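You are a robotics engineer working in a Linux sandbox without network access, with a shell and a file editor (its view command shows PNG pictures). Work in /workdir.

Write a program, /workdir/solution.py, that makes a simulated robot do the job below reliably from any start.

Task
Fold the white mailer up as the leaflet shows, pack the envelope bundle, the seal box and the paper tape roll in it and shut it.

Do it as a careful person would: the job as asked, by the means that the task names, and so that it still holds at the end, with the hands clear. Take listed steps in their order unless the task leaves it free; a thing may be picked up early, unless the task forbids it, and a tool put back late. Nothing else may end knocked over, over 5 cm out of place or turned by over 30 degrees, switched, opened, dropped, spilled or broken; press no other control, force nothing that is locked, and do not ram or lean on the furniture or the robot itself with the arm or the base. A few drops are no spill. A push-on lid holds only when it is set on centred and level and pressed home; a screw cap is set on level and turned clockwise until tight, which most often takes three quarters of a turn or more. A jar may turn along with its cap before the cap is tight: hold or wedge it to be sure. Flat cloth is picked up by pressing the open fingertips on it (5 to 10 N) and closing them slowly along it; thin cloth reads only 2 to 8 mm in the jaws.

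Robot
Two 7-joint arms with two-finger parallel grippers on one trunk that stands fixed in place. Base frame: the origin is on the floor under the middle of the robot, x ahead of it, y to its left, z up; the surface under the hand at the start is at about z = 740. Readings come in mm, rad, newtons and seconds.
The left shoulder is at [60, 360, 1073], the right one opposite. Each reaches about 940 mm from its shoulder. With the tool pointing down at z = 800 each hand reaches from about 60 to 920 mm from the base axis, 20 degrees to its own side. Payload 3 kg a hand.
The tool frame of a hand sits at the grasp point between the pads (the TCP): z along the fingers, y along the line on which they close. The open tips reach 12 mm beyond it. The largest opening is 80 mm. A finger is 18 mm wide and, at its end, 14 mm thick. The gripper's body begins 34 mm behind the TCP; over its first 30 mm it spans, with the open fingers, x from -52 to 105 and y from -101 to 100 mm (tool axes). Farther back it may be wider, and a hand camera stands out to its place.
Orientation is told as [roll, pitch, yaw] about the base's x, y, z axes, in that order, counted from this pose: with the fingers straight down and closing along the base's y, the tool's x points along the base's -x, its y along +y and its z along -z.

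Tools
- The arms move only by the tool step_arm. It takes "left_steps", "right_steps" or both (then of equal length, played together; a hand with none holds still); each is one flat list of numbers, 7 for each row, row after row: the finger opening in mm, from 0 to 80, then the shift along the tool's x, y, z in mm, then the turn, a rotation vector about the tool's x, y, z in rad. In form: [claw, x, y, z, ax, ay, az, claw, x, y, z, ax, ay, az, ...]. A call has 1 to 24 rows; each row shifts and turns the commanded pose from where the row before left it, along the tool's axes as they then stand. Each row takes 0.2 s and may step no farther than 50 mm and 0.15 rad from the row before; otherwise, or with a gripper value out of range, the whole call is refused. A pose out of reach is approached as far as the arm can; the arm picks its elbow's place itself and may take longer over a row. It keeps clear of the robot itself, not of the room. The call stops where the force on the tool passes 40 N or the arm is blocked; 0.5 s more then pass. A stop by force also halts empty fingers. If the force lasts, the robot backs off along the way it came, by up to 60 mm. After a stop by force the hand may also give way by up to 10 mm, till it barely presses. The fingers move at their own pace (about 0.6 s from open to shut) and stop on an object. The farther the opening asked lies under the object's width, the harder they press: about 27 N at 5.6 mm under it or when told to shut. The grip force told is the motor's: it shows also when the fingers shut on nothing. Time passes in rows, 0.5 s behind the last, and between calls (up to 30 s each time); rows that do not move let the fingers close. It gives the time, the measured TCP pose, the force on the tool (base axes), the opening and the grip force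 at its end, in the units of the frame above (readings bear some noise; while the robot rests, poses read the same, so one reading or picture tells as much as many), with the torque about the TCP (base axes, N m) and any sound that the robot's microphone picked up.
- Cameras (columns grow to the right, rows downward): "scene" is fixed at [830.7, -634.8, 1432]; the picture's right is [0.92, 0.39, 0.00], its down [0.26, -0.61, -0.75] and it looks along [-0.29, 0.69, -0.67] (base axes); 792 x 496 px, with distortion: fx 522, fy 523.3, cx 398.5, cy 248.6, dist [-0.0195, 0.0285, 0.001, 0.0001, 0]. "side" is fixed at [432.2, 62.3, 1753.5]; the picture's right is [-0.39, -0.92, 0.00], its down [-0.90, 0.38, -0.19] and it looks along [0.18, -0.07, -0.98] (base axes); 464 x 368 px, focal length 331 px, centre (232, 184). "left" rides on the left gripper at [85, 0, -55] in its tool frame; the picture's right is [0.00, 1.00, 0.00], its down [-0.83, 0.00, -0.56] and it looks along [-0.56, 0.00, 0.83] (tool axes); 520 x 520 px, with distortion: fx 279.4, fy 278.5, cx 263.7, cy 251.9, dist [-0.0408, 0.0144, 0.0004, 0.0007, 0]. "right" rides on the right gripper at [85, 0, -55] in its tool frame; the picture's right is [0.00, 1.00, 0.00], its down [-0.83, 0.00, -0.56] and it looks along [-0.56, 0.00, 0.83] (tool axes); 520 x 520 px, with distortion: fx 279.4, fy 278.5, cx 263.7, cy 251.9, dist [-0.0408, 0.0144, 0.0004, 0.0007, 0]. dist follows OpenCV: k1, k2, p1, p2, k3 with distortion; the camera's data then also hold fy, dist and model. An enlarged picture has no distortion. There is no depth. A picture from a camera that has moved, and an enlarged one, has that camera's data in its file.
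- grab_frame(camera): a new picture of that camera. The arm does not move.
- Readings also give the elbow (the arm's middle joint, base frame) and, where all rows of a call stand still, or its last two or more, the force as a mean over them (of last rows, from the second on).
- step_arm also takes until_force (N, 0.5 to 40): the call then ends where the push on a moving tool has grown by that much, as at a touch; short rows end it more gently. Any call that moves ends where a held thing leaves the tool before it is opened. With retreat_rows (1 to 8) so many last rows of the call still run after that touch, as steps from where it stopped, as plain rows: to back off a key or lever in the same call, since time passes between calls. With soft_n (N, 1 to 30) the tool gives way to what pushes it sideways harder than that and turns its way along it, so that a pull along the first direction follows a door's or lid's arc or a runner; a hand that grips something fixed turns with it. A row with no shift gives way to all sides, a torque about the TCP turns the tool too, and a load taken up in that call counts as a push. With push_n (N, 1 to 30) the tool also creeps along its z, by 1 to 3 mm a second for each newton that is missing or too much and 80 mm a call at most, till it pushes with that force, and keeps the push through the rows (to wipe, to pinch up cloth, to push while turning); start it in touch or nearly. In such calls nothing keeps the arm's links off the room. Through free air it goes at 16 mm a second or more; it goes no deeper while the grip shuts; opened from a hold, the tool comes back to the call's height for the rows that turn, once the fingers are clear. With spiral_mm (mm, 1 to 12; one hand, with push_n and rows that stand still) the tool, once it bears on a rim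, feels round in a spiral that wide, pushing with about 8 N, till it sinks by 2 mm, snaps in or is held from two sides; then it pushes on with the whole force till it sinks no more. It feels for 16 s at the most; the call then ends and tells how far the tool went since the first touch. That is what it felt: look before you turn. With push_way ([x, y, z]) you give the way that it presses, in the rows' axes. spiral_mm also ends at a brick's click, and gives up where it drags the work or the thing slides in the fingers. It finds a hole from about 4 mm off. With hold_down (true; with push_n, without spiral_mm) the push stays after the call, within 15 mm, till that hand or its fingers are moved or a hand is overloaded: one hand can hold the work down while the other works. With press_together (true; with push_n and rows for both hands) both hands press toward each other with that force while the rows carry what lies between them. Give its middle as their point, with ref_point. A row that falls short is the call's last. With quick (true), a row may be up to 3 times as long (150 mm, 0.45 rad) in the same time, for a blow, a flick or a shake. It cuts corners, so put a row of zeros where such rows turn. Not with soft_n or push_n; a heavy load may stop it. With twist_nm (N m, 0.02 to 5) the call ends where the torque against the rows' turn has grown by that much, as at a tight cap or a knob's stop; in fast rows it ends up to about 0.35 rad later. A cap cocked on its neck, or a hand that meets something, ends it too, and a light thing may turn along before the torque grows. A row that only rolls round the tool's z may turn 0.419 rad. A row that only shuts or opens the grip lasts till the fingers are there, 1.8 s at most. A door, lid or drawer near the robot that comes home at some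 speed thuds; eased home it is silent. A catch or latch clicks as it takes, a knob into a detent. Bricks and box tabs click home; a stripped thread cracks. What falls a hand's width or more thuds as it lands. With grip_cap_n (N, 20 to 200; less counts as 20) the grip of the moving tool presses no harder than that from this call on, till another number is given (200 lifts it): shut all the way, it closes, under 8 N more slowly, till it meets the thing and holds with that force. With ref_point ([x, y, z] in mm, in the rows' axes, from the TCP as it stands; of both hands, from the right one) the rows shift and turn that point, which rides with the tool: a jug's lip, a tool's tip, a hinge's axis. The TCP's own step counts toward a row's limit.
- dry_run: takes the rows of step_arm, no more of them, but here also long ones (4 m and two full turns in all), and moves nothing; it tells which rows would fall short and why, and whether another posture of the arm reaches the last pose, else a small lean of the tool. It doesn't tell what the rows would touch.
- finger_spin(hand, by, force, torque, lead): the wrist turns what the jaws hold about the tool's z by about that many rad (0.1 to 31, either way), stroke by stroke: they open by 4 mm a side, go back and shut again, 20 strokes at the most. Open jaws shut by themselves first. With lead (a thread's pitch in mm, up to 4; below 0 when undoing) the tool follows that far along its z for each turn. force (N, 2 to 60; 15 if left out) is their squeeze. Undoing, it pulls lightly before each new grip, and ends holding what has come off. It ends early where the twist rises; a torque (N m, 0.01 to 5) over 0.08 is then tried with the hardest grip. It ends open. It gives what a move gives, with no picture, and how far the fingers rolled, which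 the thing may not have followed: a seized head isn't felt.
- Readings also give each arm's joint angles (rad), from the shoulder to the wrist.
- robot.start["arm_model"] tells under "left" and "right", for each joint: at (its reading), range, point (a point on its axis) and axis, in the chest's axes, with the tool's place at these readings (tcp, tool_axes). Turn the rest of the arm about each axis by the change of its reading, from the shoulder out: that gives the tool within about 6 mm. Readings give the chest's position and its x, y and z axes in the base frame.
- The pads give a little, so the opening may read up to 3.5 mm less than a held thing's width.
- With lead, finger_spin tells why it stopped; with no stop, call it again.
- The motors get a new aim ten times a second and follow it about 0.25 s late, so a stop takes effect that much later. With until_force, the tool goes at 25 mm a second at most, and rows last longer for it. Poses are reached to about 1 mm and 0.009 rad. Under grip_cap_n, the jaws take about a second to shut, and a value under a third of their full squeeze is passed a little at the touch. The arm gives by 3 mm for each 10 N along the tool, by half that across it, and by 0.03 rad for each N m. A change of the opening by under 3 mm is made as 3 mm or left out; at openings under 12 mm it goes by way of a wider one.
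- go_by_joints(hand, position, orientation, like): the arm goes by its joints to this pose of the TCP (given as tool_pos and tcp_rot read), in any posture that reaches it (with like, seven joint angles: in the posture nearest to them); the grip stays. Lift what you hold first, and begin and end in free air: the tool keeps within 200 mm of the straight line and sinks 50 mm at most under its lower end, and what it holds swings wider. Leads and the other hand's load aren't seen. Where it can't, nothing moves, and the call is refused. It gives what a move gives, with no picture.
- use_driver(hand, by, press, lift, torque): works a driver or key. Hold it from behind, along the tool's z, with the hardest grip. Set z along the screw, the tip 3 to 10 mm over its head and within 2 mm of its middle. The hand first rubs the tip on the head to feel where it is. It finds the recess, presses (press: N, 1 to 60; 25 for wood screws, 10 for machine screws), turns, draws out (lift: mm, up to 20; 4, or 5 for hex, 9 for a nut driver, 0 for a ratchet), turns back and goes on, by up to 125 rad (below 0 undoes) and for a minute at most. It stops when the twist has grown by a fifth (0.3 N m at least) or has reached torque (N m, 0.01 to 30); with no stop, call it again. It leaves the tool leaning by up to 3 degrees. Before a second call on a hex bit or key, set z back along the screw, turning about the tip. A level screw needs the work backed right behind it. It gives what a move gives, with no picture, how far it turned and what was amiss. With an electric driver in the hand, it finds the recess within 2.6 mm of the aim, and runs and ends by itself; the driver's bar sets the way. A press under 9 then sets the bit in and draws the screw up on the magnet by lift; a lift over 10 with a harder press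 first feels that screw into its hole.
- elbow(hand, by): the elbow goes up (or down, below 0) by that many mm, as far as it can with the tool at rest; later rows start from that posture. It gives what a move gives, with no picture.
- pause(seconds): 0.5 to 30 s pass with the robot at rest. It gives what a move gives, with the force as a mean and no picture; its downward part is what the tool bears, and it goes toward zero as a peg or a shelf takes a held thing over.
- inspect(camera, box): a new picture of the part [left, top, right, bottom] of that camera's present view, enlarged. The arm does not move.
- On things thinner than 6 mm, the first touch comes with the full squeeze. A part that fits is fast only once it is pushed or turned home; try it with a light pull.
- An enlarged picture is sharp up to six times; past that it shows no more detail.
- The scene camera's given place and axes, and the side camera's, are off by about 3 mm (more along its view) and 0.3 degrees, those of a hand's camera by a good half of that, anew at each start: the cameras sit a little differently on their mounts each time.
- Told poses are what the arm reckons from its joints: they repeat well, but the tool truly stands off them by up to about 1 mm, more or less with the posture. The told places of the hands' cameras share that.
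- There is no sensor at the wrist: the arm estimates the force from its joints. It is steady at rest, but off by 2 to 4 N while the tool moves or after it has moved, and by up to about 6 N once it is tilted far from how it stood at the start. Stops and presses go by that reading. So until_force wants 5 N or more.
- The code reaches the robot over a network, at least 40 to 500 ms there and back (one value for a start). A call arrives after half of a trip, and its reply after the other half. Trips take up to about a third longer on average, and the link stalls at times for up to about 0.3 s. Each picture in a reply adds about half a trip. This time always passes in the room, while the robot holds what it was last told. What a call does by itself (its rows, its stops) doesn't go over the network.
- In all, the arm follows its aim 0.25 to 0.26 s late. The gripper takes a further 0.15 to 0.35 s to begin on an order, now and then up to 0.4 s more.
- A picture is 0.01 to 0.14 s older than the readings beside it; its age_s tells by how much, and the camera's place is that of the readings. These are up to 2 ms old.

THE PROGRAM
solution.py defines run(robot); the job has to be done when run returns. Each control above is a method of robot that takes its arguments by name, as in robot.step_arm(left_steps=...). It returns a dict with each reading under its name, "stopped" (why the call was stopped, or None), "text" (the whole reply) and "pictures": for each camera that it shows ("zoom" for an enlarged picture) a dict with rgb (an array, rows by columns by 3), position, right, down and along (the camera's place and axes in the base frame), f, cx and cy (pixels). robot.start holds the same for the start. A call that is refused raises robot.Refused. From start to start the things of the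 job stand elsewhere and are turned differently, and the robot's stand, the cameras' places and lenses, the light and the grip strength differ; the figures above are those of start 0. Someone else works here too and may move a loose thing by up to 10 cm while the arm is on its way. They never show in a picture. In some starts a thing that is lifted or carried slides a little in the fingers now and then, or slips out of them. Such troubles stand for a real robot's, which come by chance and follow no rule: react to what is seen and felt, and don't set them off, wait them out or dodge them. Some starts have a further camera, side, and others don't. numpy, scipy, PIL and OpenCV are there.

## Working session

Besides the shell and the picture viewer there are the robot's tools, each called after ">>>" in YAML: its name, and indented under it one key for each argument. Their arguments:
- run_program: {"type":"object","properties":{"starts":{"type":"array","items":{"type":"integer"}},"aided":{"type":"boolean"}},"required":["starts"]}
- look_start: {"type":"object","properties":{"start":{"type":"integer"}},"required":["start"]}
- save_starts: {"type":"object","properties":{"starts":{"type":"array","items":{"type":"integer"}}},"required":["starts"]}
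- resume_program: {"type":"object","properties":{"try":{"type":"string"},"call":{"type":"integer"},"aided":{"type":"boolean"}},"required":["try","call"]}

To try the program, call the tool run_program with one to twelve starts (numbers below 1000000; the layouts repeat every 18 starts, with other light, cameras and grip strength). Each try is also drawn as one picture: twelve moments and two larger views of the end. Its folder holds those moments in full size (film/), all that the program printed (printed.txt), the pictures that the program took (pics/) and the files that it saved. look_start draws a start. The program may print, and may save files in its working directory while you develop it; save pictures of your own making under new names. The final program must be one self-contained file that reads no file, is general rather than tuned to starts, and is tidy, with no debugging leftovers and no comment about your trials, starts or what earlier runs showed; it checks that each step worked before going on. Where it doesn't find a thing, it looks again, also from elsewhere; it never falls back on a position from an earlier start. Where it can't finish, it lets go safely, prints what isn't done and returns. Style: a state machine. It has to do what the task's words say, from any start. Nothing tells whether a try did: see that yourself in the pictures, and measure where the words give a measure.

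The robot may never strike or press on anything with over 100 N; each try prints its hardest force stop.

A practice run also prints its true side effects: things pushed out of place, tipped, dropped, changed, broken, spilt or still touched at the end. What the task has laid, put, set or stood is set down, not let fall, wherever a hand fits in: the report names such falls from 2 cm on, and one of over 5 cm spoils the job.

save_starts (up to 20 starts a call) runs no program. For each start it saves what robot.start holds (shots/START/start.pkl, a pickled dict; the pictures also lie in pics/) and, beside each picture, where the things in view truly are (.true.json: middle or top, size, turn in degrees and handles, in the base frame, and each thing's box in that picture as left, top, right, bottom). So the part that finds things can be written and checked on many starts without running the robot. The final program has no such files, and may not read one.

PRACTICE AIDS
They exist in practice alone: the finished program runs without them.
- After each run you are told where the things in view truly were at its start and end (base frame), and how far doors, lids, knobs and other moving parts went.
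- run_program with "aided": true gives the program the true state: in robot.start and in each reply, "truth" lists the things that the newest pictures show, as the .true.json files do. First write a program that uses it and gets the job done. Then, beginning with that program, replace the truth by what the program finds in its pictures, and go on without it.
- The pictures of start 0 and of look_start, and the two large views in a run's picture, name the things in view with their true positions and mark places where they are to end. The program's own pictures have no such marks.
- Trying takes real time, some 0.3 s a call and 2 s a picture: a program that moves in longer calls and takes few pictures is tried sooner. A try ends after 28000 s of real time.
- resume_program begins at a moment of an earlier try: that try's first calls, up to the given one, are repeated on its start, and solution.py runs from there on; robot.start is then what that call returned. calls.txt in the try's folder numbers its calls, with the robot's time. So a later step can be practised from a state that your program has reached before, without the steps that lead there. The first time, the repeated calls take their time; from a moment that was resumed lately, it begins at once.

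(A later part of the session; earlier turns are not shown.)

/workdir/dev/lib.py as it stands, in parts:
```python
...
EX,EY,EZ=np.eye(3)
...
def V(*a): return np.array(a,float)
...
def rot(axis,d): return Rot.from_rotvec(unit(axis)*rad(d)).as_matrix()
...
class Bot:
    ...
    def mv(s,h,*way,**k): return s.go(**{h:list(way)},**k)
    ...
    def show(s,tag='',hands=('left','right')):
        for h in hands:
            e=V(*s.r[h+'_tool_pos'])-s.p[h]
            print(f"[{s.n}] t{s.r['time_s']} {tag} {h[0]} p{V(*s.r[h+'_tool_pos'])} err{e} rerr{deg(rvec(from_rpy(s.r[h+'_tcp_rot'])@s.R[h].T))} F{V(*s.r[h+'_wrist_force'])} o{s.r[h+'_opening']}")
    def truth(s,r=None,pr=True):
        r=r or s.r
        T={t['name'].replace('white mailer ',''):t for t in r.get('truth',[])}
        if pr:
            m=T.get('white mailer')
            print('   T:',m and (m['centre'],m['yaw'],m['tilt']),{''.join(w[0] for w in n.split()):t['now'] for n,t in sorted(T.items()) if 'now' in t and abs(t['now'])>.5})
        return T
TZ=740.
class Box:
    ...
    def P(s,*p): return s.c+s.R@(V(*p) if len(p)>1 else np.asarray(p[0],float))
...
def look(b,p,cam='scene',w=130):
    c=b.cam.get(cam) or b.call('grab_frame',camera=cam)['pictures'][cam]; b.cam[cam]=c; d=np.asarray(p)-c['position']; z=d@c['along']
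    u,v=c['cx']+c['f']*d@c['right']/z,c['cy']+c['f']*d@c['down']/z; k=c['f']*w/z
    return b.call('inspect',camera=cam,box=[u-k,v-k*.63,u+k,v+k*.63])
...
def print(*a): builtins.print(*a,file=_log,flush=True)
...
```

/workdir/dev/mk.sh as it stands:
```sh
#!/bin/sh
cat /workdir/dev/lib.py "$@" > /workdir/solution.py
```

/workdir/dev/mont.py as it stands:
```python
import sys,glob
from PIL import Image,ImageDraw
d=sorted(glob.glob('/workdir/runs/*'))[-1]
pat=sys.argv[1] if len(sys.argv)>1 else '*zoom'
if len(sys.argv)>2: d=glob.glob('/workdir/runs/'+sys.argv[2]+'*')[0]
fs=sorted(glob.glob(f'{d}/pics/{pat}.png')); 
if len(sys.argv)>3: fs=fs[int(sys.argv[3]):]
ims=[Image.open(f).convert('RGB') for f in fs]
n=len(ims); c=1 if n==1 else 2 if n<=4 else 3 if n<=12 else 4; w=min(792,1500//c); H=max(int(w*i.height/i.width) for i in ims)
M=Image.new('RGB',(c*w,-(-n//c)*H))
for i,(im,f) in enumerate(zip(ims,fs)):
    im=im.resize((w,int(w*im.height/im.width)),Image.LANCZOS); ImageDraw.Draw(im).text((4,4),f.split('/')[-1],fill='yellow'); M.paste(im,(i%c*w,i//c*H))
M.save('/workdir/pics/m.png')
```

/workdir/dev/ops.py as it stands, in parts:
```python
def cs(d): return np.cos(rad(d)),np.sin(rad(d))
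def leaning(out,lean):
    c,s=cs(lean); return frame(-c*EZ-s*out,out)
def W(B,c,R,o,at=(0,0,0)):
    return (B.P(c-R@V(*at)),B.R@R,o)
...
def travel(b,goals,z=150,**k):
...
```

>>> resume_program:
  try: "024_start5"
  call: 59
  aided: true

```text
start 5: the program ran to its end; ended at 183 s after 22 calls; force stops 0; side effects: post box front is still touched; picture: runs/025_start5/film.png
truly, at the start (base frame, mm): white mailer middle [645.0, -19.0, 741.0], turned -175.0 degrees; envelope bundle middle [509.0, 253.0, 748.0], turned 90.0 degrees; white mailer inside top [645.0, -23.0, 743.0], turned -175.0 degrees; seal box middle [735.0, 184.0, 748.0], turned -41.0 degrees; paper tape roll middle [490.0, -314.0, 748.0], turned -21.0 degrees; white mailer right lid wing middle [566.0, -192.0, 741.0], turned to 0.0 degrees (shut 90.0, open 0.0); white mailer front wall middle [637.0, 63.0, 741.0], turned to 0.0 degrees (shut 90.0, open 0.0); white mailer right back ear middle [551.0, -110.0, 741.0], turned to 0.0 degrees (shut 90.0, open 0.0); white mailer left front ear middle [739.0, 72.0, 741.0], turned to -0.0 degrees (shut 90.0, open 0.0); white mailer right front ear middle [535.0, 52.0, 741.0], turned to -0.0 degrees (shut 90.0, open 0.0); white mailer right inner wall middle [462.0, -37.0, 741.0], turned to -0.0 degrees (shut 90.0, open 0.0); white mailer right wall top middle [496.0, -33.0, 741.0], turned to -0.0 degrees (shut 90.0, open 0.0); white mailer lid middle [661.0, -183.0, 741.0], turned to -0.0 degrees (shut 90.0, open 0.0); white mailer tuck flap middle [668.0, -260.0, 741.0], turned to -0.0 degrees (shut 90.0, open 0.0); gusset envelope left flap middle [600.0, -380.0, 741.0], turned to -0.0 degrees (shut 90.0, open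 0.0); white mailer right outer wall middle [531.0, -30.0, 741.0], turned to -0.0 degrees (shut 90.0, open 0.0)
truly, at the end (base frame, mm): white mailer middle [601.0, -20.0, 742.0], turned -90.0 degrees; envelope bundle middle [509.0, 253.0, 748.0], turned 90.0 degrees; white mailer inside top [605.0, -20.0, 743.0], turned -90.0 degrees; seal box middle [706.0, 214.0, 748.0], turned -84.0 degrees; paper tape roll middle [490.0, -314.0, 748.0], turned -21.0 degrees; white mailer left front ear middle [546.0, 82.0, 772.0], turned to -9.0 degrees (shut 90.0, open 0.0); white mailer front wall middle [550.0, -20.0, 773.0], turned to 90.3 degrees (shut 90.0, open 0.0); white mailer left outer wall middle [601.0, 95.0, 742.0], turned to 0.1 degrees (shut 90.0, open 0.0); white mailer left wall top middle [601.0, 130.0, 742.0], turned to -0.0 degrees (shut 90.0, open 0.0); white mailer left back ear middle [663.0, 83.0, 770.0], turned to -0.9 degrees (shut 90.0, open 0.0); white mailer back wall middle [663.0, -19.0, 771.0], turned to 70.5 degrees (shut 90.0, open 0.0); white mailer right front ear middle [573.0, -98.0, 771.0], turned to 95.3 degrees (shut 90.0, open 0.0); white mailer left inner wall middle [601.0, 164.0, 742.0], turned to -0.0 degrees (shut 90.0, open 0.0); white mailer right back ear middle [642.0, -102.0, 777.0], turned to 83.3 degrees (shut 90.0, open 0.0); white mailer left lid wing middle [705.0, 76.0, 840.0], turned to -1.3 degrees (shut 90.0, open 0.0); white mailer lid middle [705.0, -19.0, 840.0], turned to -19.1 degrees (shut 90.0, open 0.0)
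truly, parts that move: white mailer right lid wing turns from 90 (shut) to 0 (open) degrees: 0 at the start, 0 to 0.1 on the way, 0.1 at the end; white mailer front wall turns from 90 (shut) to 0 (open) degrees: 0 at the start, 0 to 90.7 on the way, 90.3 at the end; white mailer right back ear turns from 90 (shut) to 0 (open) degrees: 0 at the start, -13.2 to 146.5 on the way, 83.3 at the end; white mailer left front ear turns from 90 (shut) to 0 (open) degrees: -0 at the start, -9.1 to -0 on the way, -9 at the end; white mailer right front ear turns from 90 (shut) to 0 (open) degrees: -0 at the start, -9.1 to 165.6 on the way, 95.3 at the end; white mailer right inner wall turns from 90 (shut) to 0 (open) degrees: -0 at the start, -0 to 0.6 on the way, 0.2 at the end; white mailer right wall top turns from 90 (shut) to 0 (open) degrees: -0 at the start, -0.5 to 0.7 on the way, 0.7 at the end; white mailer lid turns from 90 (shut) to 0 (open) degrees: -0 at the start, -39.3 to 20.6 on the way, -19.1 at the end
```

```bash
cd /workdir; dev/L; python3 dev/mont.py '*zoom' $(ls runs | tail -1 | cut -c1-3) -4
```

```text
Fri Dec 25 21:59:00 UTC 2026
/workdir/runs/025_start5
   T: ([601.0, -20.0, 742.0], -90.0, 0) {'bw': 76.8, 'fw': 89.4, 'lbe': -0.9, 'lfe': -9.1, 'l': -18.3, 'rfe': -9.1}
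   T: ([601.0, -20.0, 742.0], -90.0, 0) {'bw': 76.8, 'fw': 89.5, 'lbe': -0.9, 'lfe': -9.1, 'l': -18.3, 'rfe': -9.1}
[5] t150.3 repinch l p[549.5  34.7 782.8] err[ 0.  -0.3 -0.4] rerr[ 0.2  0.4 -0. ] F[ 0.1 -1.4 -0.6] o2.5
[5] t150.3 repinch r p[ 648.2 -295.8  899.7] err[ 0.   0.2 -0.2] rerr[0. 0. 0.] F[-0.3 -1.8 -0.8] o6.3
   T: ([601.0, -20.0, 741.0], -90.0, 0) {'bw': 75.6, 'fw': 90.5, 'lbe': -0.9, 'lfe': -9.0, 'l': -18.4, 'rfe': -9.1}
[6] t153.7 pre l p[549.4  34.8 783. ] err[-0.1 -0.2 -0.1] rerr[0.2 0.3 0.1] F[-0.4 -1.7  1.1] o2.5
[6] t153.7 pre r p[ 522.  -184.   846.4] err[-0.9 -0.2 -0.6] rerr[-0.3 -0.2  0.2] F[-0.6 -0.8  0.1] o80.0
[7] t154.9 at l p[549.5  34.8 783. ] err[ 0.  -0.2 -0.1] rerr[ 0.2  0.4 -0. ] F[-0.8 -2.1  0.5] o2.5
[7] t154.9 at r p[ 522.6 -184.1  786.4] err[-0.3 -0.3 -0.6] rerr[-0.3 -0.2  0.3] F[-0.5  0.5  0.5] o80.0
   T: ([601.0, -19.0, 742.0], -90.0, 0) {'bw': 74.7, 'fw': 90.3, 'lbe': -0.9, 'lfe': -9.0, 'rfe': -9.0}
[8] t157.7 90 l p[549.6  35.4 782.8] err[ 0.1  0.4 -0.4] rerr[0.2 0.4 0.3] F[-0.6 -0.6  0.6] o2.5
[8] t157.7 90 r p[ 580.  -154.8  781. ] err[-0.8 -0.2 -1. ] rerr[ 0.  -0.2  0.3] F[ 0.3 -3.   1.6] o79.6
   T: ([601.0, -18.0, 741.0], -89.0, 0) {'bw': 74.2, 'fw': 90.5, 'lbe': -0.9, 'lfe': -9.0, 'rbe': -0.9, 'rfe': 113.7}
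[9] t160.1 155 l p[549.2  34.6 782.9] err[-0.3 -0.4 -0.2] rerr[ 0.2  0.3 -0.1] F[-1.6 -3.8 -0.2] o2.5
[9] t160.1 155 r p[ 567.6 -131.7  780.7] err[-0.7 -0.4 -1.3] rerr[-0.3 -0.2  0.2] F[ 1.7 -1.9  0.9] o80.0
   T: ([600.0, -20.0, 742.0], -90.0, 0) {'bw': 73.8, 'fw': 90.3, 'lbe': -0.9, 'lfe': -9.0, 'rbe': -0.9, 'rfe': 165.4}
[13] t166.7 back l p[549.4  34.6 782.9] err[-0.1 -0.4 -0.2] rerr[0.2 0.3 0.1] F[-1.  -2.4 -0.2] o2.5
[13] t166.7 back r p[ 573.1 -173.2  822.4] err[-0.9 -0.4 -0.4] rerr[-0.3 -0.3  0.2] F[-0.5  0.4 -0.6] o80.0
   T: ([601.0, -20.0, 742.0], -90.0, 0) {'bw': 73.6, 'fw': 90.3, 'lbe': -0.9, 'lfe': -9.0, 'rbe': -0.9, 'rfe': 95.4}
[14] t169.3 at l p[549.6  34.7 782.9] err[ 0.1 -0.3 -0.2] rerr[0.2 0.4 0.1] F[-1.1 -2.3 -1.8] o2.5
[14] t169.3 at r p[ 680.9 -186.8  793.6] err[-1.1 -1.  -0.4] rerr[-0.2  0.1  0.1] F[-0.1 -0.2  1.1] o79.8
   T: ([601.0, -20.0, 742.0], -90.0, 0) {'bw': 73.3, 'fw': 90.3, 'lbe': -0.9, 'lfe': -9.0, 'rbe': -0.8}
[16] t172.1 90 l p[550.   36.7 783.2] err[0.5 1.7 0.1] rerr[0.  0.5 0.6] F[-2.   4.3  0.6] o2.5
[16] t172.1 90 r p[ 631.8 -155.3  787.6] err[-0.6 -0.8  1.6] rerr[ 0.6 -0.1 -0.1] F[-0.4 -3.1  5. ] o79.5
   T: ([602.0, -16.0, 742.0], -89.0, 0) {'bw': 92.8, 'fw': 90.7, 'lbe': -0.9, 'lfe': -9.0, 'rbe': 88.5, 'rfe': 95.3, 'row': 0.7, 'rwt': 0.7}
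[17] t174.6 155 l p[550.2  35.  782.8] err[ 0.7  0.  -0.4] rerr[-0.1  0.3  0.5] F[-1.1  0.9 -0.9] o2.5
[17] t174.6 155 r p[ 639.  -132.   784.4] err[-1.3 -0.4 -1.6] rerr[-0.2 -0.1  0.1] F[-1.  -3.2  0. ] o79.6
   T: ([603.0, -18.0, 742.0], -89.0, 0) {'bw': 72.3, 'fw': 90.2, 'lfe': -9.0, 'rbe': 146.4, 'rfe': 95.3, 'row': 0.7, 'rwt': 0.7}
[20] t180.8 back l p[549.9  34.6 782.8] err[ 0.4 -0.4 -0.4] rerr[-0.1  0.3  0.1] F[-0.8 -1.4 -3.1] o2.5
[20] t180.8 back r p[ 638.4 -173.6  826. ] err[-0.8 -0.8 -1.3] rerr[-0.2  0.1  0.1] F[-0.4 -0.5 -1.7] o80.0
   T: ([601.0, -19.0, 742.0], -90.0, 0) {'fw': 90.2, 'lbe': -0.9, 'lfe': -9.0, 'rbe': 83.3, 'rfe': 95.3, 'row': 0.7, 'rwt': 0.7}
   T: ([601.0, -20.0, 742.0], -90.0, 0) {'bw': 70.5, 'fw': 90.2, 'lbe': -0.9, 'lfe': -9.0, 'llw': -1.3, 'l': -19.1, 'rbe': 83.3, 'rfe': 95.3}
```

View /workdir/pics/m.png

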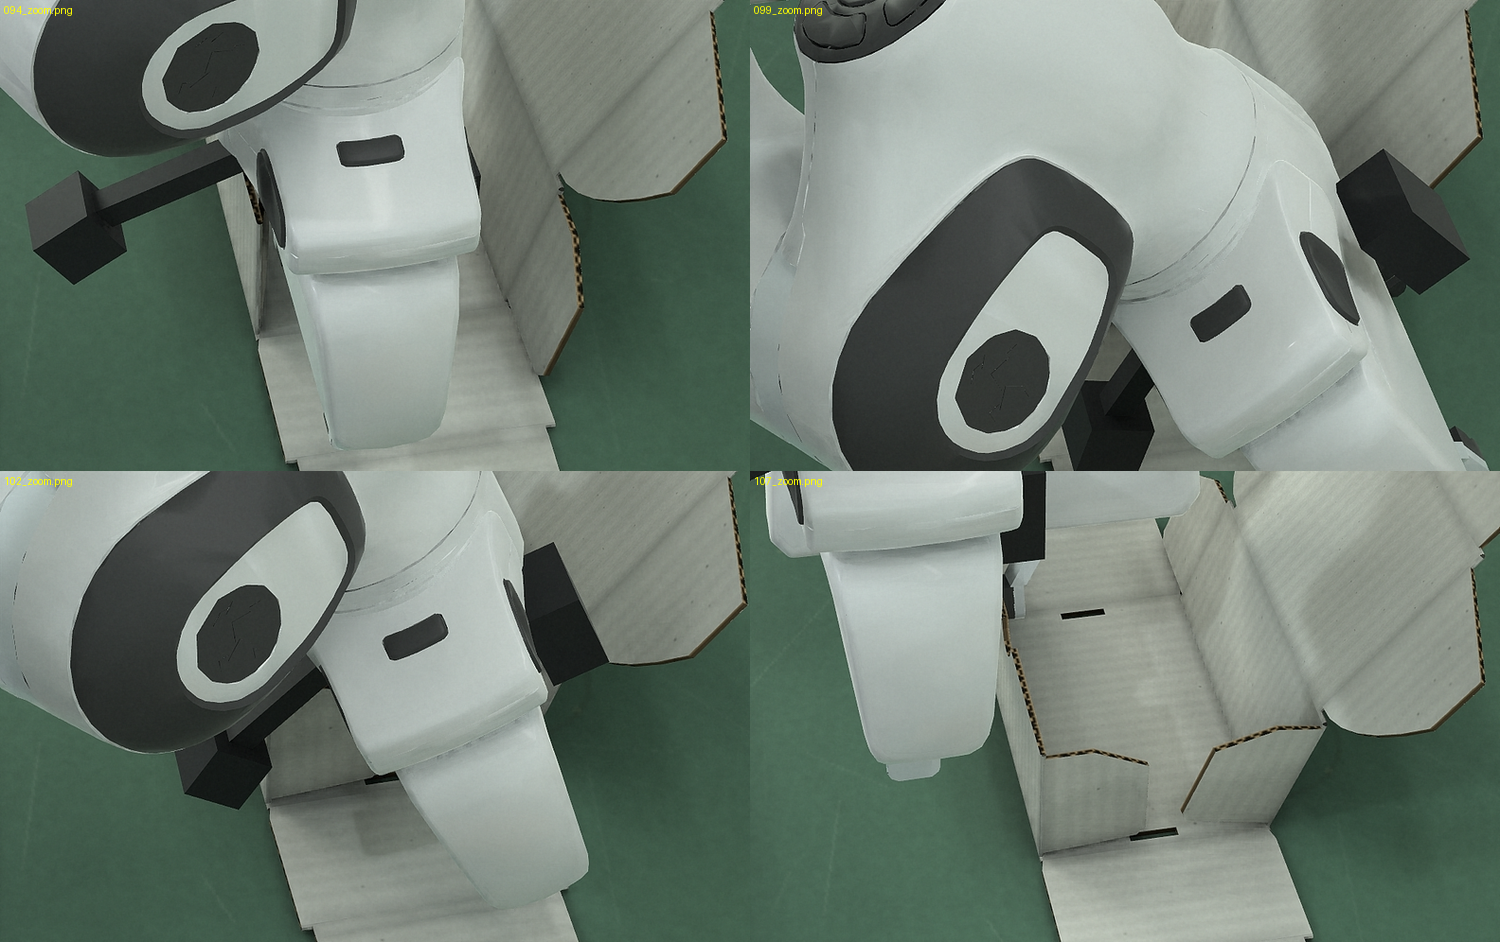

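```bash
cd /workdir; cat dev/e9.py dev/e10.py; cat runs/019*/log.txt | cut -c1-200 | tail -40; tail -3 runs/025*/calls.txt
```

```text
def run(robot):
    b=Bot(robot); B=tbox(b.truth())
    R=B.R@frame(-EZ,-EY)
    b.go(right=[(B.P(240,-25,150),R,0)],left=[(B.P(0,0,150),R,80),(B.P(0,0,19),)])
    b.truth(b.call('grab_frame',camera='side'))
    for (c,yaw,st,n) in (((578,-100),-90,3,6),((558,-100),-93,6,6),((588,-100),-80,10,6),((568,-100),-90,5,10)):
        B=Box(c,yaw); hold(b,'left',n); b.show('held',['left']); z=b.p['left'][2]-TZ
        b.mv('left',(B.P(0,0,z),B.R@frame(-EZ,-EY)),step=st,turn=st/200,push_n=n); b.show(f'drag {c} {st}',['left']); b.truth(); b.sync('left')
    B=tbox(b.truth()); R=B.R@frame(-EZ,-EY)
    b.mv('left',(B.P(0,0,25),),(B.P(-85,-30,25),R),(B.P(-85,-30,18),)); b.mv('left',(B.P(-70,-42,18),)); hold(b,'left',15)
    # side chain
    b.mv('right',(B.P(236,-25,60),R),(B.P(236,-25,17),)); b.mv('right',(B.P(236,-25,5),),until_force=6); b.show('touch')
    z0=b.p['right'][2]-TZ+.5
    def at(a,d): return (B.P(83.3+(131.2-d)*np.cos(rad(a))+13.5,-25,z0+(131.2-d)*np.sin(rad(a))),)
    b.mv('right',at(0,5),step=3); b.show('in',['right']); b.truth()
    last=0
    for a in (30,45,55):
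        b.mv('right',*[at(x,5+x/10) for x in np.arange(last,a+1,2.5)]); b.show(f'a{a}',['right']); b.truth(); last=a
    b.call('pause',seconds=4); b.truth()
    look(b,B.P(120,0,30),w=200)
    b.mv('right',at(50,-5),at(40,-25)); b.truth()
    b.call('pause',seconds=2); b.truth()
def run(robot):
    b=Bot(robot); B=tbox(b.truth()); R=B.R@frame(-EZ,-EY)
    o=50; v=-5
    def at(u,z,t=0,o=o,side=-1,out=13.5):
        Rt=B.R@rot(EY,t)@B.R.T@R
        off=B.R@rot(EY,t)@V(side*(o/2+out),0,-11.5)
        return (B.P(u,v,z)-off,Rt,o)
    b.mv('right',at(240,60),at(228,1)); b.show('down',['right'])
    b.mv('right',at(215,1),step=3); b.show('in',['right']); b.truth()
    def ch(a,r): return at(83.3+r*np.cos(rad(a)),r*np.sin(rad(a))-9)
    for a0,a1,r0,r1 in ((5,25,131,129),(25,45,129,127),(45,60,127,124),(60,72,124,121)):
        b.mv('right',*[ch(a,r) for a,r in zip(np.linspace(a0,a1,6),np.linspace(r0,r1,6))]); b.show(f'a{a1}',['right']); b.truth()
    look(b,B.P(120,0,60),w=150)
    for u,z,t in ((112,90,8),(100,78,15),(80,74,18),(60,72,18),(35,72,18),(24,72,18)):
        b.mv('right',at(u,z,t),step=5,turn=.04); b.show(f'u{u}',['right']); b.truth()
    look(b,B.P(80,0,50),w=100)
    for z,t,oo in ((50,8,44),(45,0,36),(38,0,24),(32,0,14),(30,0,8)):
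        b.mv('right',at(84.5,z,t,oo,1,0),step=4,turn=.04); b.show(f'z{z}',['right']); b.truth(); print(b.r['text'][-200:] if 'click' in b.r['text'] else '')
    look(b,B.P(80,0,50),w=100)
    b.mv('right',at(84.5,25,0,8,1,0),step=2); b.show(f'z',['right']); b.truth(); print(b.r['text'])
    b.mv('right',at(84.5,25,0,30,1,0),(None,),(None,),at(84.5,90,0,30,1,0)); b.truth()
    look(b,B.P(80,0,50),w=100)

  STOP stopped in row 3 (right hand): the force on the tool passed its limit at 43 N (the readings are from after the
[17] t73.2 z45 r p[ 558.5 -174.6  818. ] err[0. 0. 0.] rerr[0. 0. 0.] F[1.6 0.1 5.4] o36.1
   T: ([566.0, -101.0, 741.0], -92.0, 0) {'riw': 5.9, 'row': 78.0, 'rwt': 92.9}

  STOP stopped in row 6 (right hand): the force on the tool passed its limit at 43 N (the readings are from after the
[18] t75.2 z38 r p[ 558.9 -176.8  813.7] err[0. 0. 0.] rerr[0. 0. 0.] F[2.3 0.2 1.7] o23.8
   T: ([567.0, -101.0, 741.0], -92.0, 0) {'riw': 9.0, 'row': 62.7, 'rwt': 106.1}

[19] t77.7 z32 r p[ 555.6 -180.9  785.2] err[ 0.6 -0.8  1.7] rerr[ 0.5  0.1 -0.6] F[ 2.9 -1.   4.2] o14.0
   T: ([567.0, -101.0, 741.0], -92.0, 0) {'riw': 10.8, 'row': 36.7, 'rwt': 147.3}

[20] t79.3 z30 r p[ 555.4 -183.4  783. ] err[ 0.6 -0.3  1.5] rerr[ 0.5  0.3 -0.4] F[2.1 0.3 3.4] o8.1
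   T: ([567.0, -101.0, 741.0], -92.0, 0) {'riw': 10.5, 'row': 32.5, 'rwt': 148.0}

[22] t81.4 z r p[ 555.8 -183.4  778.6] err[ 1.  -0.3  2.1] rerr[ 0.6  0.2 -0.4] F[ 3.4 -0.8  3.4] o8.1
   T: ([567.0, -101.0, 741.0], -92.0, 0) {'riw': 10.3, 'row': 31.5, 'rwt': 154.4}
time_s: 81.4
left_tool_pos: [530.7, -27.0, 755.1]
left_tcp_rot: [0.0, -0.005, -0.073]
left_wrist_force: [-2.7, 1.3, 3.6]
left_wrist_torque: [-0.07, -0.07, -0.14]
left_opening: 80.1
left_finger_force: 0.1
left_joint angles: [0.525, 0.71, 0.154, 1.946, -0.216, 0.497, 0.761]
left_elbow: [284.9, 214.9, 1259.9]
right_tool_pos: [555.8, -183.4, 778.6]
right_tcp_rot: [0.01, 0.004, -0.059]
right_wrist_force: [3.4, -0.8, 3.4]
right_wrist_torque: [-0.01, 0.29, 0.08]
right_opening: 8.1
right_finger_force: 0.3
right_joint angles: [0.398, 0.49, -0.049, 2.278, 0.094, 0.375, 0.328]
right_elbow: [266.0, -278.0, 1313.0]
right joints allow a turn about the tool's z of: [1.047, -4.712]
chest position: [-0.0, 0.0, 1073.1]
chest axes: [[1.0, 0.0, 0.0001], [0.0, 1.0, 0.0], [-0.0001, 0.0, 1.0]]
stops so far: 2, the hardest at 43 N
  STOP stopped in row 5 (right hand): the force on the tool passed its limit at 40 N (the readings are from after the
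   T: ([566.0, -102.0, 742.0], -93.0, 0) {'riw': 9.6, 'row': 26.5, 'rwt': 144.0}
79 180.8 s step_arm
80 183.0 s step_arm
81 183.1 s inspect
```

```bash
cd /workdir; cat >> dev/ops.py <<'E'
def side_pose(B,s,u,z,v,o,t=0,pad=False):
    R=rot(EY,s*t)@leaning(-EY,0)
    return W(B,V(s*u,v,z),R,o,(0,s*(o/2+(0 if pad else 13.5)),11.5))
def side_nick(b,h,B,s,v=-34,lap=5,top=30):
    S=lambda u,z:side_pose(B,s,u,z,v,0)
    travel(b,{h:S(226,30)},z=130); b.mv(h,S(226,5))
    b.mv(h,S(226,-5),until_force=6); z0=b.p[h][2]-TZ-11.5+.2
    at=lambda a,d:S(83.3+(131.2-d)*cs(a)[0],z0+(131.2-d)*cs(a)[1])
    b.mv(h,at(0,-9),at(0,lap),step=4); b.show('in'); b.truth()
    b.mv(h,*[at(a,lap+a/10) for a in np.linspace(0,top,13)[1:]]); b.show('up'); b.truth()
    b.mv(h,at(top,-12),at(top/2,-16),at(0,-14),step=15); b.truth()
    return z0
E
cat > dev/e16.py <<'E'
def run(robot):
    b=Bot(robot); B=Box((601,-20),-90); H,K='left','right'; b.o[H]=0; s=1
    z0=side_nick(b,K,B,s)
    S=lambda u,z,o=0,t=0,pad=False:side_pose(B,s,u,z,0,o,t,pad)
    b.mv(K,S(231,z0+.5)); b.mv(K,S(216,z0+.5),step=4); b.show('in'); b.truth()
    ch=lambda a,o=0:S(83.3+np.interp(a,(0,90),(132,126))*cs(a)[0],np.interp(a,(0,90),(132,126))*cs(a)[1]-9,o)
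    b.mv(K,*[ch(a) for a in np.linspace(5,45,9)]); b.show('45'); b.truth()
    b.mv(K,*[ch(a,o) for a,o in zip(np.linspace(47,65,8),np.linspace(10,80,8))]); b.show('65'); b.truth()
    b.mv(K,*[ch(a,80) for a in np.linspace(70,90,5)]); b.show('90'); b.truth(); look(b,B.P(80,0,60),w=130)
    ar=lambda a:S(np.interp(a,(90,180),(84,77))+np.interp(a,(90,180),(53,50))*cs(a)[0],65+np.interp(a,(90,180),(53,50))*cs(a)[1],80,np.interp(a,(110,170),(0,15)))
    for a0,a1 in ((95,120),(125,145),(150,165)):
        b.mv(K,*[ar(a) for a in np.arange(a0,a1+1,5)]); b.show(f'a{a1}'); b.truth()
    look(b,B.P(80,0,60),w=130)
    def fin(a,o=None,r=37):
        u,z=76.5+r*cs(a)[0]-1.15*abs(cs(a)[1]),64.15+r*cs(a)[1]+1.15*abs(cs(a)[0]); t=np.interp(a,(180,235),(15,0))
        return S(u,z,o or (85.2-u)/cs(t)[0],t,True)
    b.mv(K,fin(178,80),step=4); b.show('178'); b.truth()
    b.mv(K,*[fin(180,o) for o in (72,64,56,None)]); b.show('catch'); b.truth(); look(b,B.P(80,0,60),w=130)
    for a0,a1 in ((185,210),(215,240),(245,255),(260,270)):
        r=b.mv(K,*[fin(a) for a in np.arange(a0,a1+1,5)]); b.show(f'a{a1}'); b.truth(); print([l for l in r['text'].split('\n') if 'sound' in l or 'click' in l or 'heard' in l])
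    look(b,B.P(80,0,60),w=130)
    r=b.mv(K,S(77,27,6,0,True),(None,),(None,)); b.show('sq'); b.truth(); print([l for l in r['text'].split('\n') if 'sound' in l or 'click' in l or 'heard' in l])
    b.mv(K,(None,None,30),(None,),(None,)); b.truth(); b.mv(K,(b.p[K]+80*EZ,)); b.truth()
    travel(b,{K:W(B,V(150,-120,200),leaning(-EY,0),80)},z=150); b.truth(look(b,B.P(50,0,40),w=130))
E
dev/mk.sh dev/ops.py dev/e16.py
```

```text
(no output)
```

>>> resume_program:
  try: "025_start5"
  call: 81
  aided: true

```text
start 5: the program ran to its end; ended at 225 s after 30 calls; force stops 1, the hardest at 40 N; side effects: post box front is still touched; picture: runs/026_start5/film.png
truly, at the start (base frame, mm): white mailer middle [645.0, -19.0, 741.0], turned -175.0 degrees; envelope bundle middle [509.0, 253.0, 748.0], turned 90.0 degrees; white mailer inside top [645.0, -23.0, 743.0], turned -175.0 degrees; seal box middle [735.0, 184.0, 748.0], turned -41.0 degrees; paper tape roll middle [490.0, -314.0, 748.0], turned -21.0 degrees; white mailer right lid wing middle [566.0, -192.0, 741.0], turned to 0.0 degrees (shut 90.0, open 0.0); white mailer front wall middle [637.0, 63.0, 741.0], turned to 0.0 degrees (shut 90.0, open 0.0); white mailer right back ear middle [551.0, -110.0, 741.0], turned to 0.0 degrees (shut 90.0, open 0.0); white mailer left front ear middle [739.0, 72.0, 741.0], turned to -0.0 degrees (shut 90.0, open 0.0); white mailer right front ear middle [535.0, 52.0, 741.0], turned to -0.0 degrees (shut 90.0, open 0.0); white mailer right inner wall middle [462.0, -37.0, 741.0], turned to -0.0 degrees (shut 90.0, open 0.0); white mailer right wall top middle [496.0, -33.0, 741.0], turned to -0.0 degrees (shut 90.0, open 0.0);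 white mailer lid middle [661.0, -183.0, 741.0], turned to -0.0 degrees (shut 90.0, open 0.0); white mailer tuck flap middle [668.0, -260.0, 741.0], turned to -0.0 degrees (shut 90.0, open 0.0); gusset envelope left flap middle [600.0, -380.0, 741.0], turned to -0.0 degrees (shut 90.0, open 0.0); white mailer right outer wall middle [531.0, -30.0, 741.0], turned to -0.0 degrees (shut 90.0, open 0.0)
truly, at the end (base frame, mm): white mailer middle [601.0, -20.0, 742.0], turned -90.0 degrees; envelope bundle middle [509.0, 253.0, 748.0], turned 90.0 degrees; white mailer inside top [605.0, -20.0, 743.0], turned -90.0 degrees; seal box middle [706.0, 214.0, 748.0], turned -84.0 degrees; paper tape roll middle [490.0, -314.0, 748.0], turned -21.0 degrees; white mailer left front ear middle [546.0, 82.0, 772.0], turned to -9.0 degrees (shut 90.0, open 0.0); white mailer front wall middle [550.0, -20.0, 773.0], turned to 90.3 degrees (shut 90.0, open 0.0); white mailer left outer wall middle [601.0, 95.0, 742.0], turned to 0.4 degrees (shut 90.0, open 0.0); white mailer left wall top middle [601.0, 130.0, 742.0], turned to -0.0 degrees (shut 90.0, open 0.0); white mailer left back ear middle [663.0, 82.0, 769.0], turned to -0.9 degrees (shut 90.0, open 0.0); white mailer back wall middle [664.0, -20.0, 771.0], turned to 69.2 degrees (shut 90.0, open 0.0); white mailer right front ear middle [573.0, -100.0, 771.0], turned to 91.8 degrees (shut 90.0, open 0.0); white mailer right inner wall middle [602.0, -114.0, 809.0], turned to 67.3 degrees (shut 90.0, open 0.0); white mailer right back ear middle [643.0, -103.0, 778.0], turned to 83.3 degrees (shut 90.0, open 0.0); white mailer right outer wall middle [602.0, -123.0, 766.0], turned to 51.2 degrees (shut 90.0, open 0.0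); white mailer left lid wing middle [707.0, 75.0, 838.0], turned to -1.2 degrees (shut 90.0, open 0.0)
truly, parts that move: white mailer right lid wing turns from 90 (shut) to 0 (open) degrees: 0 at the start, 0 to 0.1 on the way, 0.1 at the end; white mailer front wall turns from 90 (shut) to 0 (open) degrees: 0 at the start, 0 to 90.7 on the way, 90.3 at the end; white mailer right back ear turns from 90 (shut) to 0 (open) degrees: 0 at the start, -0.9 to 146.5 on the way, 83.3 at the end; white mailer left front ear turns from 90 (shut) to 0 (open) degrees: -0 at the start, -9.1 to -0 on the way, -9 at the end; white mailer right front ear turns from 90 (shut) to 0 (open) degrees: -0 at the start, -9.1 to 165.6 on the way, 91.8 at the end; white mailer right inner wall turns from 90 (shut) to 0 (open) degrees: -0 at the start, -0.7 to 121.5 on the way, 67.3 at the end; white mailer right wall top turns from 90 (shut) to 0 (open) degrees: -0 at the start, -0.3 to 82.3 on the way, 40.1 at the end; white mailer lid turns from 90 (shut) to 0 (open) degrees: -0 at the start, -19.1 to -0 on the way, -19.1 at the end
```

```bash
cd /workdir; dev/L; python3 dev/mont.py '*zoom' $(ls runs | tail -1 | cut -c1-3) -5
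```

```text
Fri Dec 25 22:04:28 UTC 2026
/workdir/runs/026_start5
  STOP stopped in row 1 (right hand): the force on the tool passed its limit at 40 N (the readings are from after the stop); the commanded pose is now the measured one
[4] t188.9 in l p[550.5  36.3 783.2] err[0.5 1.8 0.2] rerr[0.2 0.  0.1] F[-2.1  0.6  1.2] o2.5
[4] t188.9 in r p[ 567.4 -244.6  752.2] err[ 0.4 -1.6 -2.3] rerr[-0.   0.2 -0. ] F[ 0.1 -6.2  0.6] o0.0
   T: ([602.0, -18.0, 742.0], -90.0, 0) {'bw': 70.9, 'fw': 90.3, 'lbe': -0.9, 'lfe': -9.0, 'rfe': 95.3, 'row': 0.7, 'rwt': 0.6}
[5] t191.9 up l p[550.4  35.8 783. ] err[0.4 1.3 0. ] rerr[ 0.1  0.  -0. ] F[-2.  -0.4  0.7] o2.5
[5] t191.9 up r p[ 566.8 -224.3  814.5] err[-0.2 -0.8 -1.6] rerr[-0.   0.2  0.1] F[ 0.  -3.6 -0.1] o0.0
   T: ([602.0, -18.0, 742.0], -90.0, 0) {'bw': 70.9, 'fw': 90.3, 'lbe': -0.9, 'lfe': -9.0, 'rfe': 95.3, 'riw': 14.3, 'row': 15.5, 'rwt': 16.5}
   T: ([601.0, -20.0, 742.0], -90.0, 0) {'bw': 71.0, 'fw': 90.2, 'lbe': -0.9, 'lfe': -9.0, 'rfe': 95.3, 'riw': -0.7, 'row': 2.0, 'rwt': 1.0}
[8] t196.3 in l p[549.7  34.8 783. ] err[-0.3  0.3  0. ] rerr[0.1 0.  0.1] F[-2.1  0.1  0.3] o2.5
[8] t196.3 in r p[ 600.8 -249.6  752.4] err[-0.2 -0.1 -2.6] rerr[-0.   0.2  0.1] F[ 0.  -2.3 -1.3] o0.0
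   T: ([601.0, -19.0, 742.0], -90.0, 0) {'bw': 71.1, 'fw': 90.3, 'lbe': -0.9, 'lfe': -9.0, 'rfe': 95.3, 'riw': -0.7, 'row': 1.9, 'rwt': 1.0}
[9] t198.8 45 l p[549.8  34.9 783. ] err[-0.2  0.4  0. ] rerr[0.1 0.1 0.1] F[-1.9  1.5 -0.6] o2.5
[9] t198.8 45 r p[ 601.2 -208.6  831.2] err[ 0.2 -0.6 -2.5] rerr[-0.   0.2  0.1] F[ 0.9 -3.  -1.8] o0.0
   T: ([601.0, -19.0, 742.0], -90.0, 0) {'bw': 71.1, 'fw': 90.4, 'lbe': -0.9, 'lfe': -9.0, 'rbe': 83.3, 'rfe': 95.3, 'riw': 14.7, 'row': 18.8, 'rwt': 30.9}
[10] t201.1 65 l p[549.8  34.7 783.1] err[-0.2  0.2  0.1] rerr[0.1 0.  0.1] F[-1.7  0.4 -0.9] o2.5
[10] t201.1 65 r p[ 601.  -210.9  856.5] err[ 0.  -0.1 -1.7] rerr[-0.   0.1 -0. ] F[ 0.  -2.4 -0.7] o80.0
   T: ([602.0, -19.0, 742.0], -90.0, 0) {'bw': 71.1, 'fw': 90.2, 'lbe': -0.9, 'lfe': -9.0, 'rbe': 83.3, 'rfe': 95.3, 'riw': 11.2, 'row': 35.4, 'rwt': 42.8}
[11] t202.8 90 l p[549.8  34.6 783. ] err[-0.2  0.1  0. ] rerr[0.1 0.  0.1] F[-1.2 -0.7  1. ] o2.5
[11] t202.8 90 r p[ 601.1 -156.4  866.5] err[ 0.1  0.4 -2. ] rerr[-0.   0.1 -0. ] F[-0.8 -1.2 -0.1] o80.0
   T: ([602.0, -19.0, 742.0], -89.0, 0) {'fw': 90.2, 'lbe': -0.9, 'lfe': -9.0, 'rbe': 83.3, 'rfe': 95.3, 'riw': 12.5, 'row': 59.7, 'rwt': 48.5}
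[14] t204.9 a120 l p[549.8  34.6 783. ] err[-0.2  0.1  0. ] rerr[0.1 0.  0.1] F[-1.7 -1.   0.1] o2.5
[14] t204.9 a120 r p[ 601.5 -130.4  857.3] err[ 0.5 -0.8 -1.9] rerr[ 0.1  0.1 -0. ] F[-1.2 -1.7 -0.3] o80.0
   T: ([602.0, -19.0, 742.0], -89.0, 0) {'fw': 90.2, 'lbe': -0.9, 'lfe': -9.0, 'rbe': 83.3, 'rfe': 95.3, 'riw': 12.0, 'row': 70.4, 'rwt': 55.5}
[15] t206.6 a145 l p[549.8  34.6 783. ] err[-0.2  0.1  0. ] rerr[0.1 0.  0.1] F[-1.8 -1.1  0.2] o2.5
[15] t206.6 a145 r p[ 601.4 -112.4  835.8] err[ 0.4  0.  -1.8] rerr[-0.   0.2  0.1] F[-0.9 -2.6  0.9] o80.0
   T: ([602.0, -19.0, 742.0], -90.0, 0) {'fw': 90.2, 'lbe': -0.9, 'lfe': -9.0, 'rbe': 83.8, 'rfe': 95.3, 'riw': 11.7, 'row': 76.0, 'rwt': 68.6}
[16] t208.0 a165 l p[549.7  34.8 783. ] err[-0.3  0.3  0. ] rerr[0.1 0.  0.1] F[-1.8 -0.2  0.3] o2.5
[16] t208.0 a165 r p[ 601.  -103.7  814.5] err[ 0.   0.4 -2. ] rerr[ 0.3  0.1 -0.2] F[-1.1 -2.8  0.6] o80.0
   T: ([601.0, -19.0, 742.0], -90.0, 0) {'bw': 71.0, 'fw': 90.2, 'lfe': -9.0, 'rbe': 85.4, 'rfe': 95.3, 'riw': 12.2, 'row': 79.2, 'rwt': 82.3}
[18] t209.4 178 l p[549.8  34.6 782.9] err[-0.2  0.1 -0.1] rerr[0.1 0.  0.1] F[-1.5 -1.7  0.2] o2.5
[18] t209.4 178 r p[ 601.4 -100.4  807.4] err[0.4 0.7 0.1] rerr[ 0.2 -0.2  0. ] F[-1.9 -2.7  3.6] o80.0
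   T: ([602.0, -19.0, 741.0], -90.0, 0) {'bw': 70.8, 'fw': 90.2, 'lfe': -9.0, 'rbe': 92.6, 'rfe': 95.3, 'riw': 23.3, 'row': 82.1, 'rwt': 76.6}
[19] t210.8 catch l p[549.7  34.9 782.9] err[-0.3  0.4 -0.1] rerr[-0.   0.   0.1] F[-2.3  0.5  0.3] o2.5
[19] t210.8 catch r p[601.  -85.6 808.4] err[ 0.  -0.3 -1.9] rerr[ 0.2  0.2 -0.1] F[-1.5 -4.  -0.2] o47.5
   T: ([601.0, -19.0, 742.0], -90.0, 0) {'bw': 70.5, 'fw': 90.3, 'lfe': -9.0, 'rbe': 88.9, 'rfe': 95.3, 'riw': 31.0, 'row': 87.2, 'rwt': 70.1}
[21] t212.8 a210 l p[549.7  34.5 782.9] err[-0.3  0.  -0.1] rerr[-0.   0.   0.1] F[-2.1 -1.1  0.1] o2.5
[21] t212.8 a210 r p[601.3 -86.  794.5] err[ 0.3 -0.1 -1.1] rerr[ 0.2 -0.  -0.1] F[-0.6 -1.9  2.3] o43.4
   T: ([601.0, -19.0, 742.0], -90.0, 0) {'bw': 70.3, 'fw': 90.3, 'lfe': -9.0, 'rbe': 88.4, 'rfe': 95.3, 'riw': 56.0, 'row': 87.3, 'rwt': 70.5}
[]
[22] t215.1 a240 l p[549.7  34.6 782.9] err[-0.3  0.1 -0.1] rerr[ 0.1  0.  -0.1] F[-2.5 -0.1  0.2] o2.5
[22] t215.1 a240 r p[601.1 -91.1 782.7] err[ 0.1  0.  -1.5] rerr[ 0.2  0.  -0. ] F[-0.3 -1.8  1.4] o26.8
   T: ([601.0, -20.0, 741.0], -90.0, 0) {'bw': 70.0, 'fw': 90.3, 'lfe': -9.0, 'rbe': 88.9, 'rfe': 93.5, 'riw': 92.2, 'row': 88.7, 'rwt': 62.8}
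[]
  STOP stopped in row 3 (right hand): the held thing left the tool; the commanded pose is now the measured one
[23] t216.9 a255 l p[549.7  34.6 782.9] err[-0.3  0.1 -0.1] rerr[0.1 0.  0.1] F[-2.   0.6  0.7] o2.5
[23] t216.9 a255 r p[601.1 -94.6 780.5] err[0. 0. 0.] rerr[0. 0. 0.] F[ 0.2 -1.3  0.9] o18.3
   T: ([601.0, -20.0, 741.0], -90.0, 0) {'bw': 69.8, 'fw': 90.3, 'lfe': -9.0, 'rbe': 89.2, 'rfe': 91.1, 'riw': 107.5, 'row': 89.3, 'rwt': 58.7}
[]
  STOP stopped in row 3 (right hand): the held thing left the tool; the commanded pose is now the measured one
[24] t218.8 a270 l p[549.7  33.9 782.8] err[-0.3 -0.6 -0.2] rerr[ 0.1  0.1 -0.1] F[-1.  -2.5 -0.3] o2.5
[24] t218.8 a270 r p[600.6 -99.5 779.8] err[0. 0. 0.] rerr[0. 0. 0.] F[ 0.1  0.6 -0.5] o8.5
   T: ([601.0, -20.0, 742.0], -90.0, 0) {'bw': 69.4, 'fw': 90.2, 'lfe': -9.0, 'rbe': 89.9, 'rfe': 89.8, 'riw': 121.2, 'row': 90.4, 'rwt': 58.2}
[]
[26] t220.2 sq l p[549.7  33.9 782.8] err[-0.3 -0.6 -0.2] rerr[ 0.1  0.1 -0.1] F[-0.8 -1.5  0. ] o2.5
[26] t220.2 sq r p[600.7 -99.5 779.8] err[-0.3  0.5  1.3] rerr[0.  0.  0.1] F[-0.3  0.   1.6] o8.8
   T: ([601.0, -20.0, 741.0], -90.0, 0) {'bw': 69.1, 'fw': 90.2, 'lfe': -9.0, 'rbe': 90.0, 'rfe': 89.9, 'riw': 121.5, 'row': 90.4, 'rwt': 57.9}
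[]
   T: ([601.0, -21.0, 741.0], -90.0, 0) {'bw': 68.9, 'fw': 90.3, 'lfe': -9.0, 'rbe': 89.4, 'rfe': 91.8, 'riw': 115.0, 'row': 89.8, 'rwt': 49.3}
   T: ([601.0, -20.0, 742.0], -90.0, 0) {'fw': 90.3, 'lbe': -0.9, 'lfe': -9.0, 'rbe': 83.3, 'rfe': 91.8, 'riw': 67.4, 'row': 51.2, 'rwt': 40.1}
   T: ([601.0, -20.0, 742.0], -90.0, 0) {'bw': 69.2, 'fw': 90.2, 'lbe': -0.9, 'lfe': -9.0, 'rbe': 83.3, 'rfe': 91.8, 'riw': 67.3, 'row': 51.2}
```

View /workdir/pics/m.png

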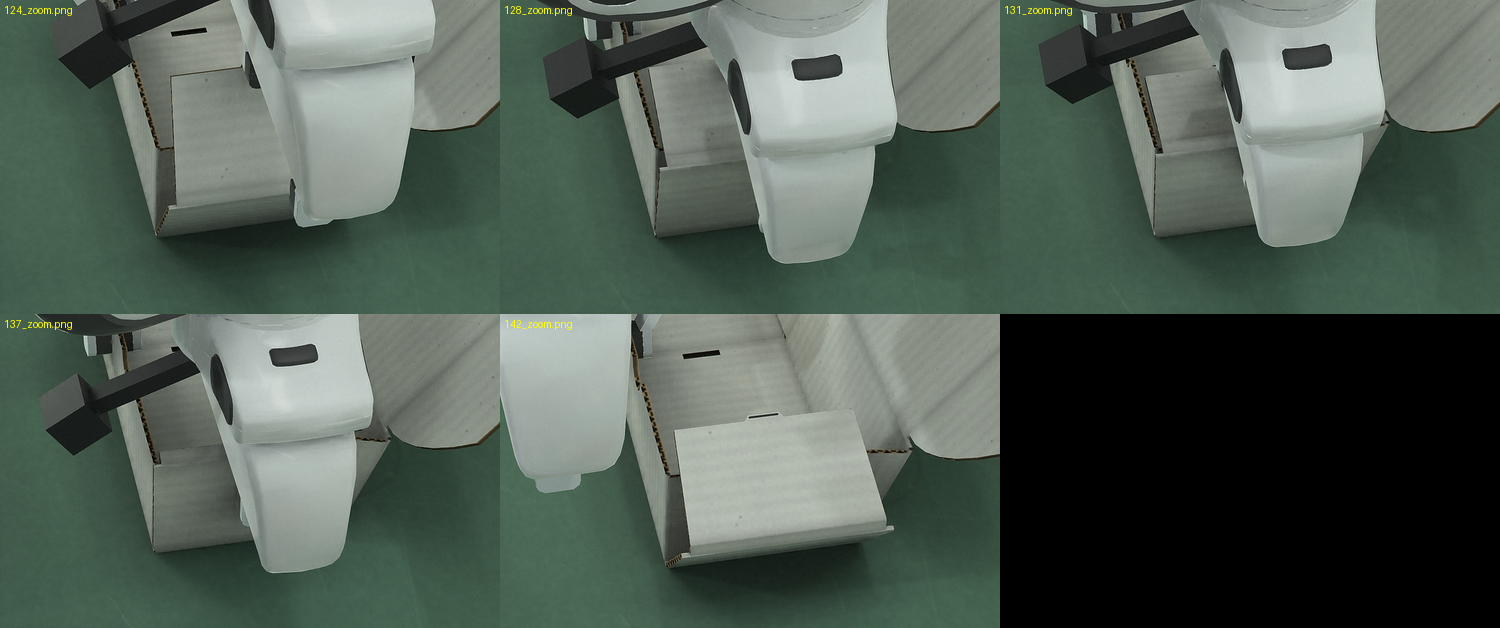

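```bash
cd /workdir; cat > dev/e17.py <<'E'
def snd(r): print([l for l in r['text'].split('\n') if 'sound' in l or 'click' in l or 'heard' in l],[k for k in r if 'sound' in k])
def run(robot):
    b=Bot(robot); B=Box((601,-20),-90); H,K='left','right'; b.o[H]=0; s=1
    S=lambda u,z,o=0,t=0,pad=False:side_pose(B,s,u,z,0,o,t,pad)
    b.truth()
    b.mv(K,(None,None,12),(None,)); b.truth()
    p=b.p[K]
    for dz in (3,6,8,10,12,14):
        r=b.mv(K,(p-dz*EZ,),step=1); b.show(f'dz{dz}',[K]); b.truth(); snd(r)
    look(b,B.P(80,0,60),w=100)
    b.mv(K,(None,None,30),(None,),(None,)); b.truth(); b.mv(K,(b.p[K]+80*EZ,)); b.truth()
    travel(b,{K:W(B,V(150,-120,200),leaning(-EY,0),80)},z=150); b.truth(look(b,B.P(50,0,40),w=130))
E
dev/mk.sh dev/ops.py dev/e17.py; sed -n 104,110p runs/026*/calls.txt
```

```text
104 216.9 s step_arm
105 218.8 s step_arm
106 218.9 s inspect
107 220.2 s step_arm
108 221.8 s step_arm
109 222.9 s step_arm
110 225.0 s step_arm
```

>>> resume_program:
  try: "026_start5"
  call: 107
  aided: true

```text
start 5: the program ran to its end; ended at 235 s after 13 calls; force stops 1, the hardest at 40 N; side effects: post box front is still touched; picture: runs/027_start5/film.png
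truly, at the start (base frame, mm): white mailer middle [645.0, -19.0, 741.0], turned -175.0 degrees; envelope bundle middle [509.0, 253.0, 748.0], turned 90.0 degrees; white mailer inside top [645.0, -23.0, 743.0], turned -175.0 degrees; seal box middle [735.0, 184.0, 748.0], turned -41.0 degrees; paper tape roll middle [490.0, -314.0, 748.0], turned -21.0 degrees; white mailer right lid wing middle [566.0, -192.0, 741.0], turned to 0.0 degrees (shut 90.0, open 0.0); white mailer front wall middle [637.0, 63.0, 741.0], turned to 0.0 degrees (shut 90.0, open 0.0); white mailer right back ear middle [551.0, -110.0, 741.0], turned to 0.0 degrees (shut 90.0, open 0.0); white mailer left front ear middle [739.0, 72.0, 741.0], turned to -0.0 degrees (shut 90.0, open 0.0); white mailer right front ear middle [535.0, 52.0, 741.0], turned to -0.0 degrees (shut 90.0, open 0.0); white mailer right inner wall middle [462.0, -37.0, 741.0], turned to -0.0 degrees (shut 90.0, open 0.0); white mailer right wall top middle [496.0, -33.0, 741.0], turned to -0.0 degrees (shut 90.0, open 0.0); white mailer lid middle [661.0, -183.0, 741.0], turned to -0.0 degrees (shut 90.0, open 0.0); white mailer tuck flap middle [668.0, -260.0, 741.0], turned to -0.0 degrees (shut 90.0, open 0.0); gusset envelope left flap middle [600.0, -380.0, 741.0], turned to -0.0 degrees (shut 90.0, open 0.0); white mailer right outer wall middle [531.0, -30.0, 741.0], turned to -0.0 degrees (shut 90.0, open 0.0)
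truly, at the end (base frame, mm): white mailer middle [601.0, -20.0, 742.0], turned -90.0 degrees; white mailer inside top [605.0, -20.0, 743.0], turned -90.0 degrees; seal box middle [706.0, 214.0, 748.0], turned -84.0 degrees; paper tape roll middle [490.0, -314.0, 748.0], turned -21.0 degrees; white mailer left front ear middle [546.0, 82.0, 772.0], turned to -9.0 degrees (shut 90.0, open 0.0); white mailer front wall middle [550.0, -20.0, 773.0], turned to 90.3 degrees (shut 90.0, open 0.0); white mailer left outer wall middle [601.0, 95.0, 742.0], turned to 0.2 degrees (shut 90.0, open 0.0); white mailer left wall top middle [601.0, 130.0, 742.0], turned to -0.0 degrees (shut 90.0, open 0.0); white mailer left back ear middle [664.0, 83.0, 769.0], turned to -0.8 degrees (shut 90.0, open 0.0); white mailer back wall middle [664.0, -20.0, 771.0], turned to 68.1 degrees (shut 90.0, open 0.0); white mailer right front ear middle [573.0, -100.0, 772.0], turned to 89.7 degrees (shut 90.0, open 0.0); white mailer right inner wall middle [601.0, -113.0, 806.0], turned to 72.3 degrees (shut 90.0, open 0.0); white mailer right back ear middle [643.0, -103.0, 778.0], turned to 82.8 degrees (shut 90.0, open 0.0); white mailer right outer wall middle [601.0, -123.0, 766.0], turned to 51.6 degrees (shut 90.0, open 0.0); white mailer left lid wing middle [709.0, 75.0, 837.0], turned to -1.2 degrees (shut 90.0, open 0.0); white mailer lid middle [709.0, -20.0, 838.0], turned to -18.9 degrees (shut 90.0, open 0.0)
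truly, parts that move: white mailer right lid wing turns from 90 (shut) to 0 (open) degrees: 0 at the start, 0 to 0.1 on the way, 0 at the end; white mailer front wall turns from 90 (shut) to 0 (open) degrees: 0 at the start, 0 to 90.4 on the way, 90.3 at the end; white mailer right back ear turns from 90 (shut) to 0 (open) degrees: 0 at the start, 0 to 92.6 on the way, 82.8 at the end; white mailer left front ear turns from 90 (shut) to 0 (open) degrees: -0 at the start, -9 to -0 on the way, -9 at the end; white mailer right front ear turns from 90 (shut) to 0 (open) degrees: -0 at the start, -0 to 95.3 on the way, 89.7 at the end; white mailer right inner wall turns from 90 (shut) to 0 (open) degrees: -0 at the start, -0.7 to 121.5 on the way, 72.3 at the end; white mailer right wall top turns from 90 (shut) to 0 (open) degrees: -0 at the start, -0 to 82.3 on the way, 39.8 at the end; white mailer lid turns from 90 (shut) to 0 (open) degrees: -0 at the start, -19.1 to -0 on the way, -18.9 at the end
```

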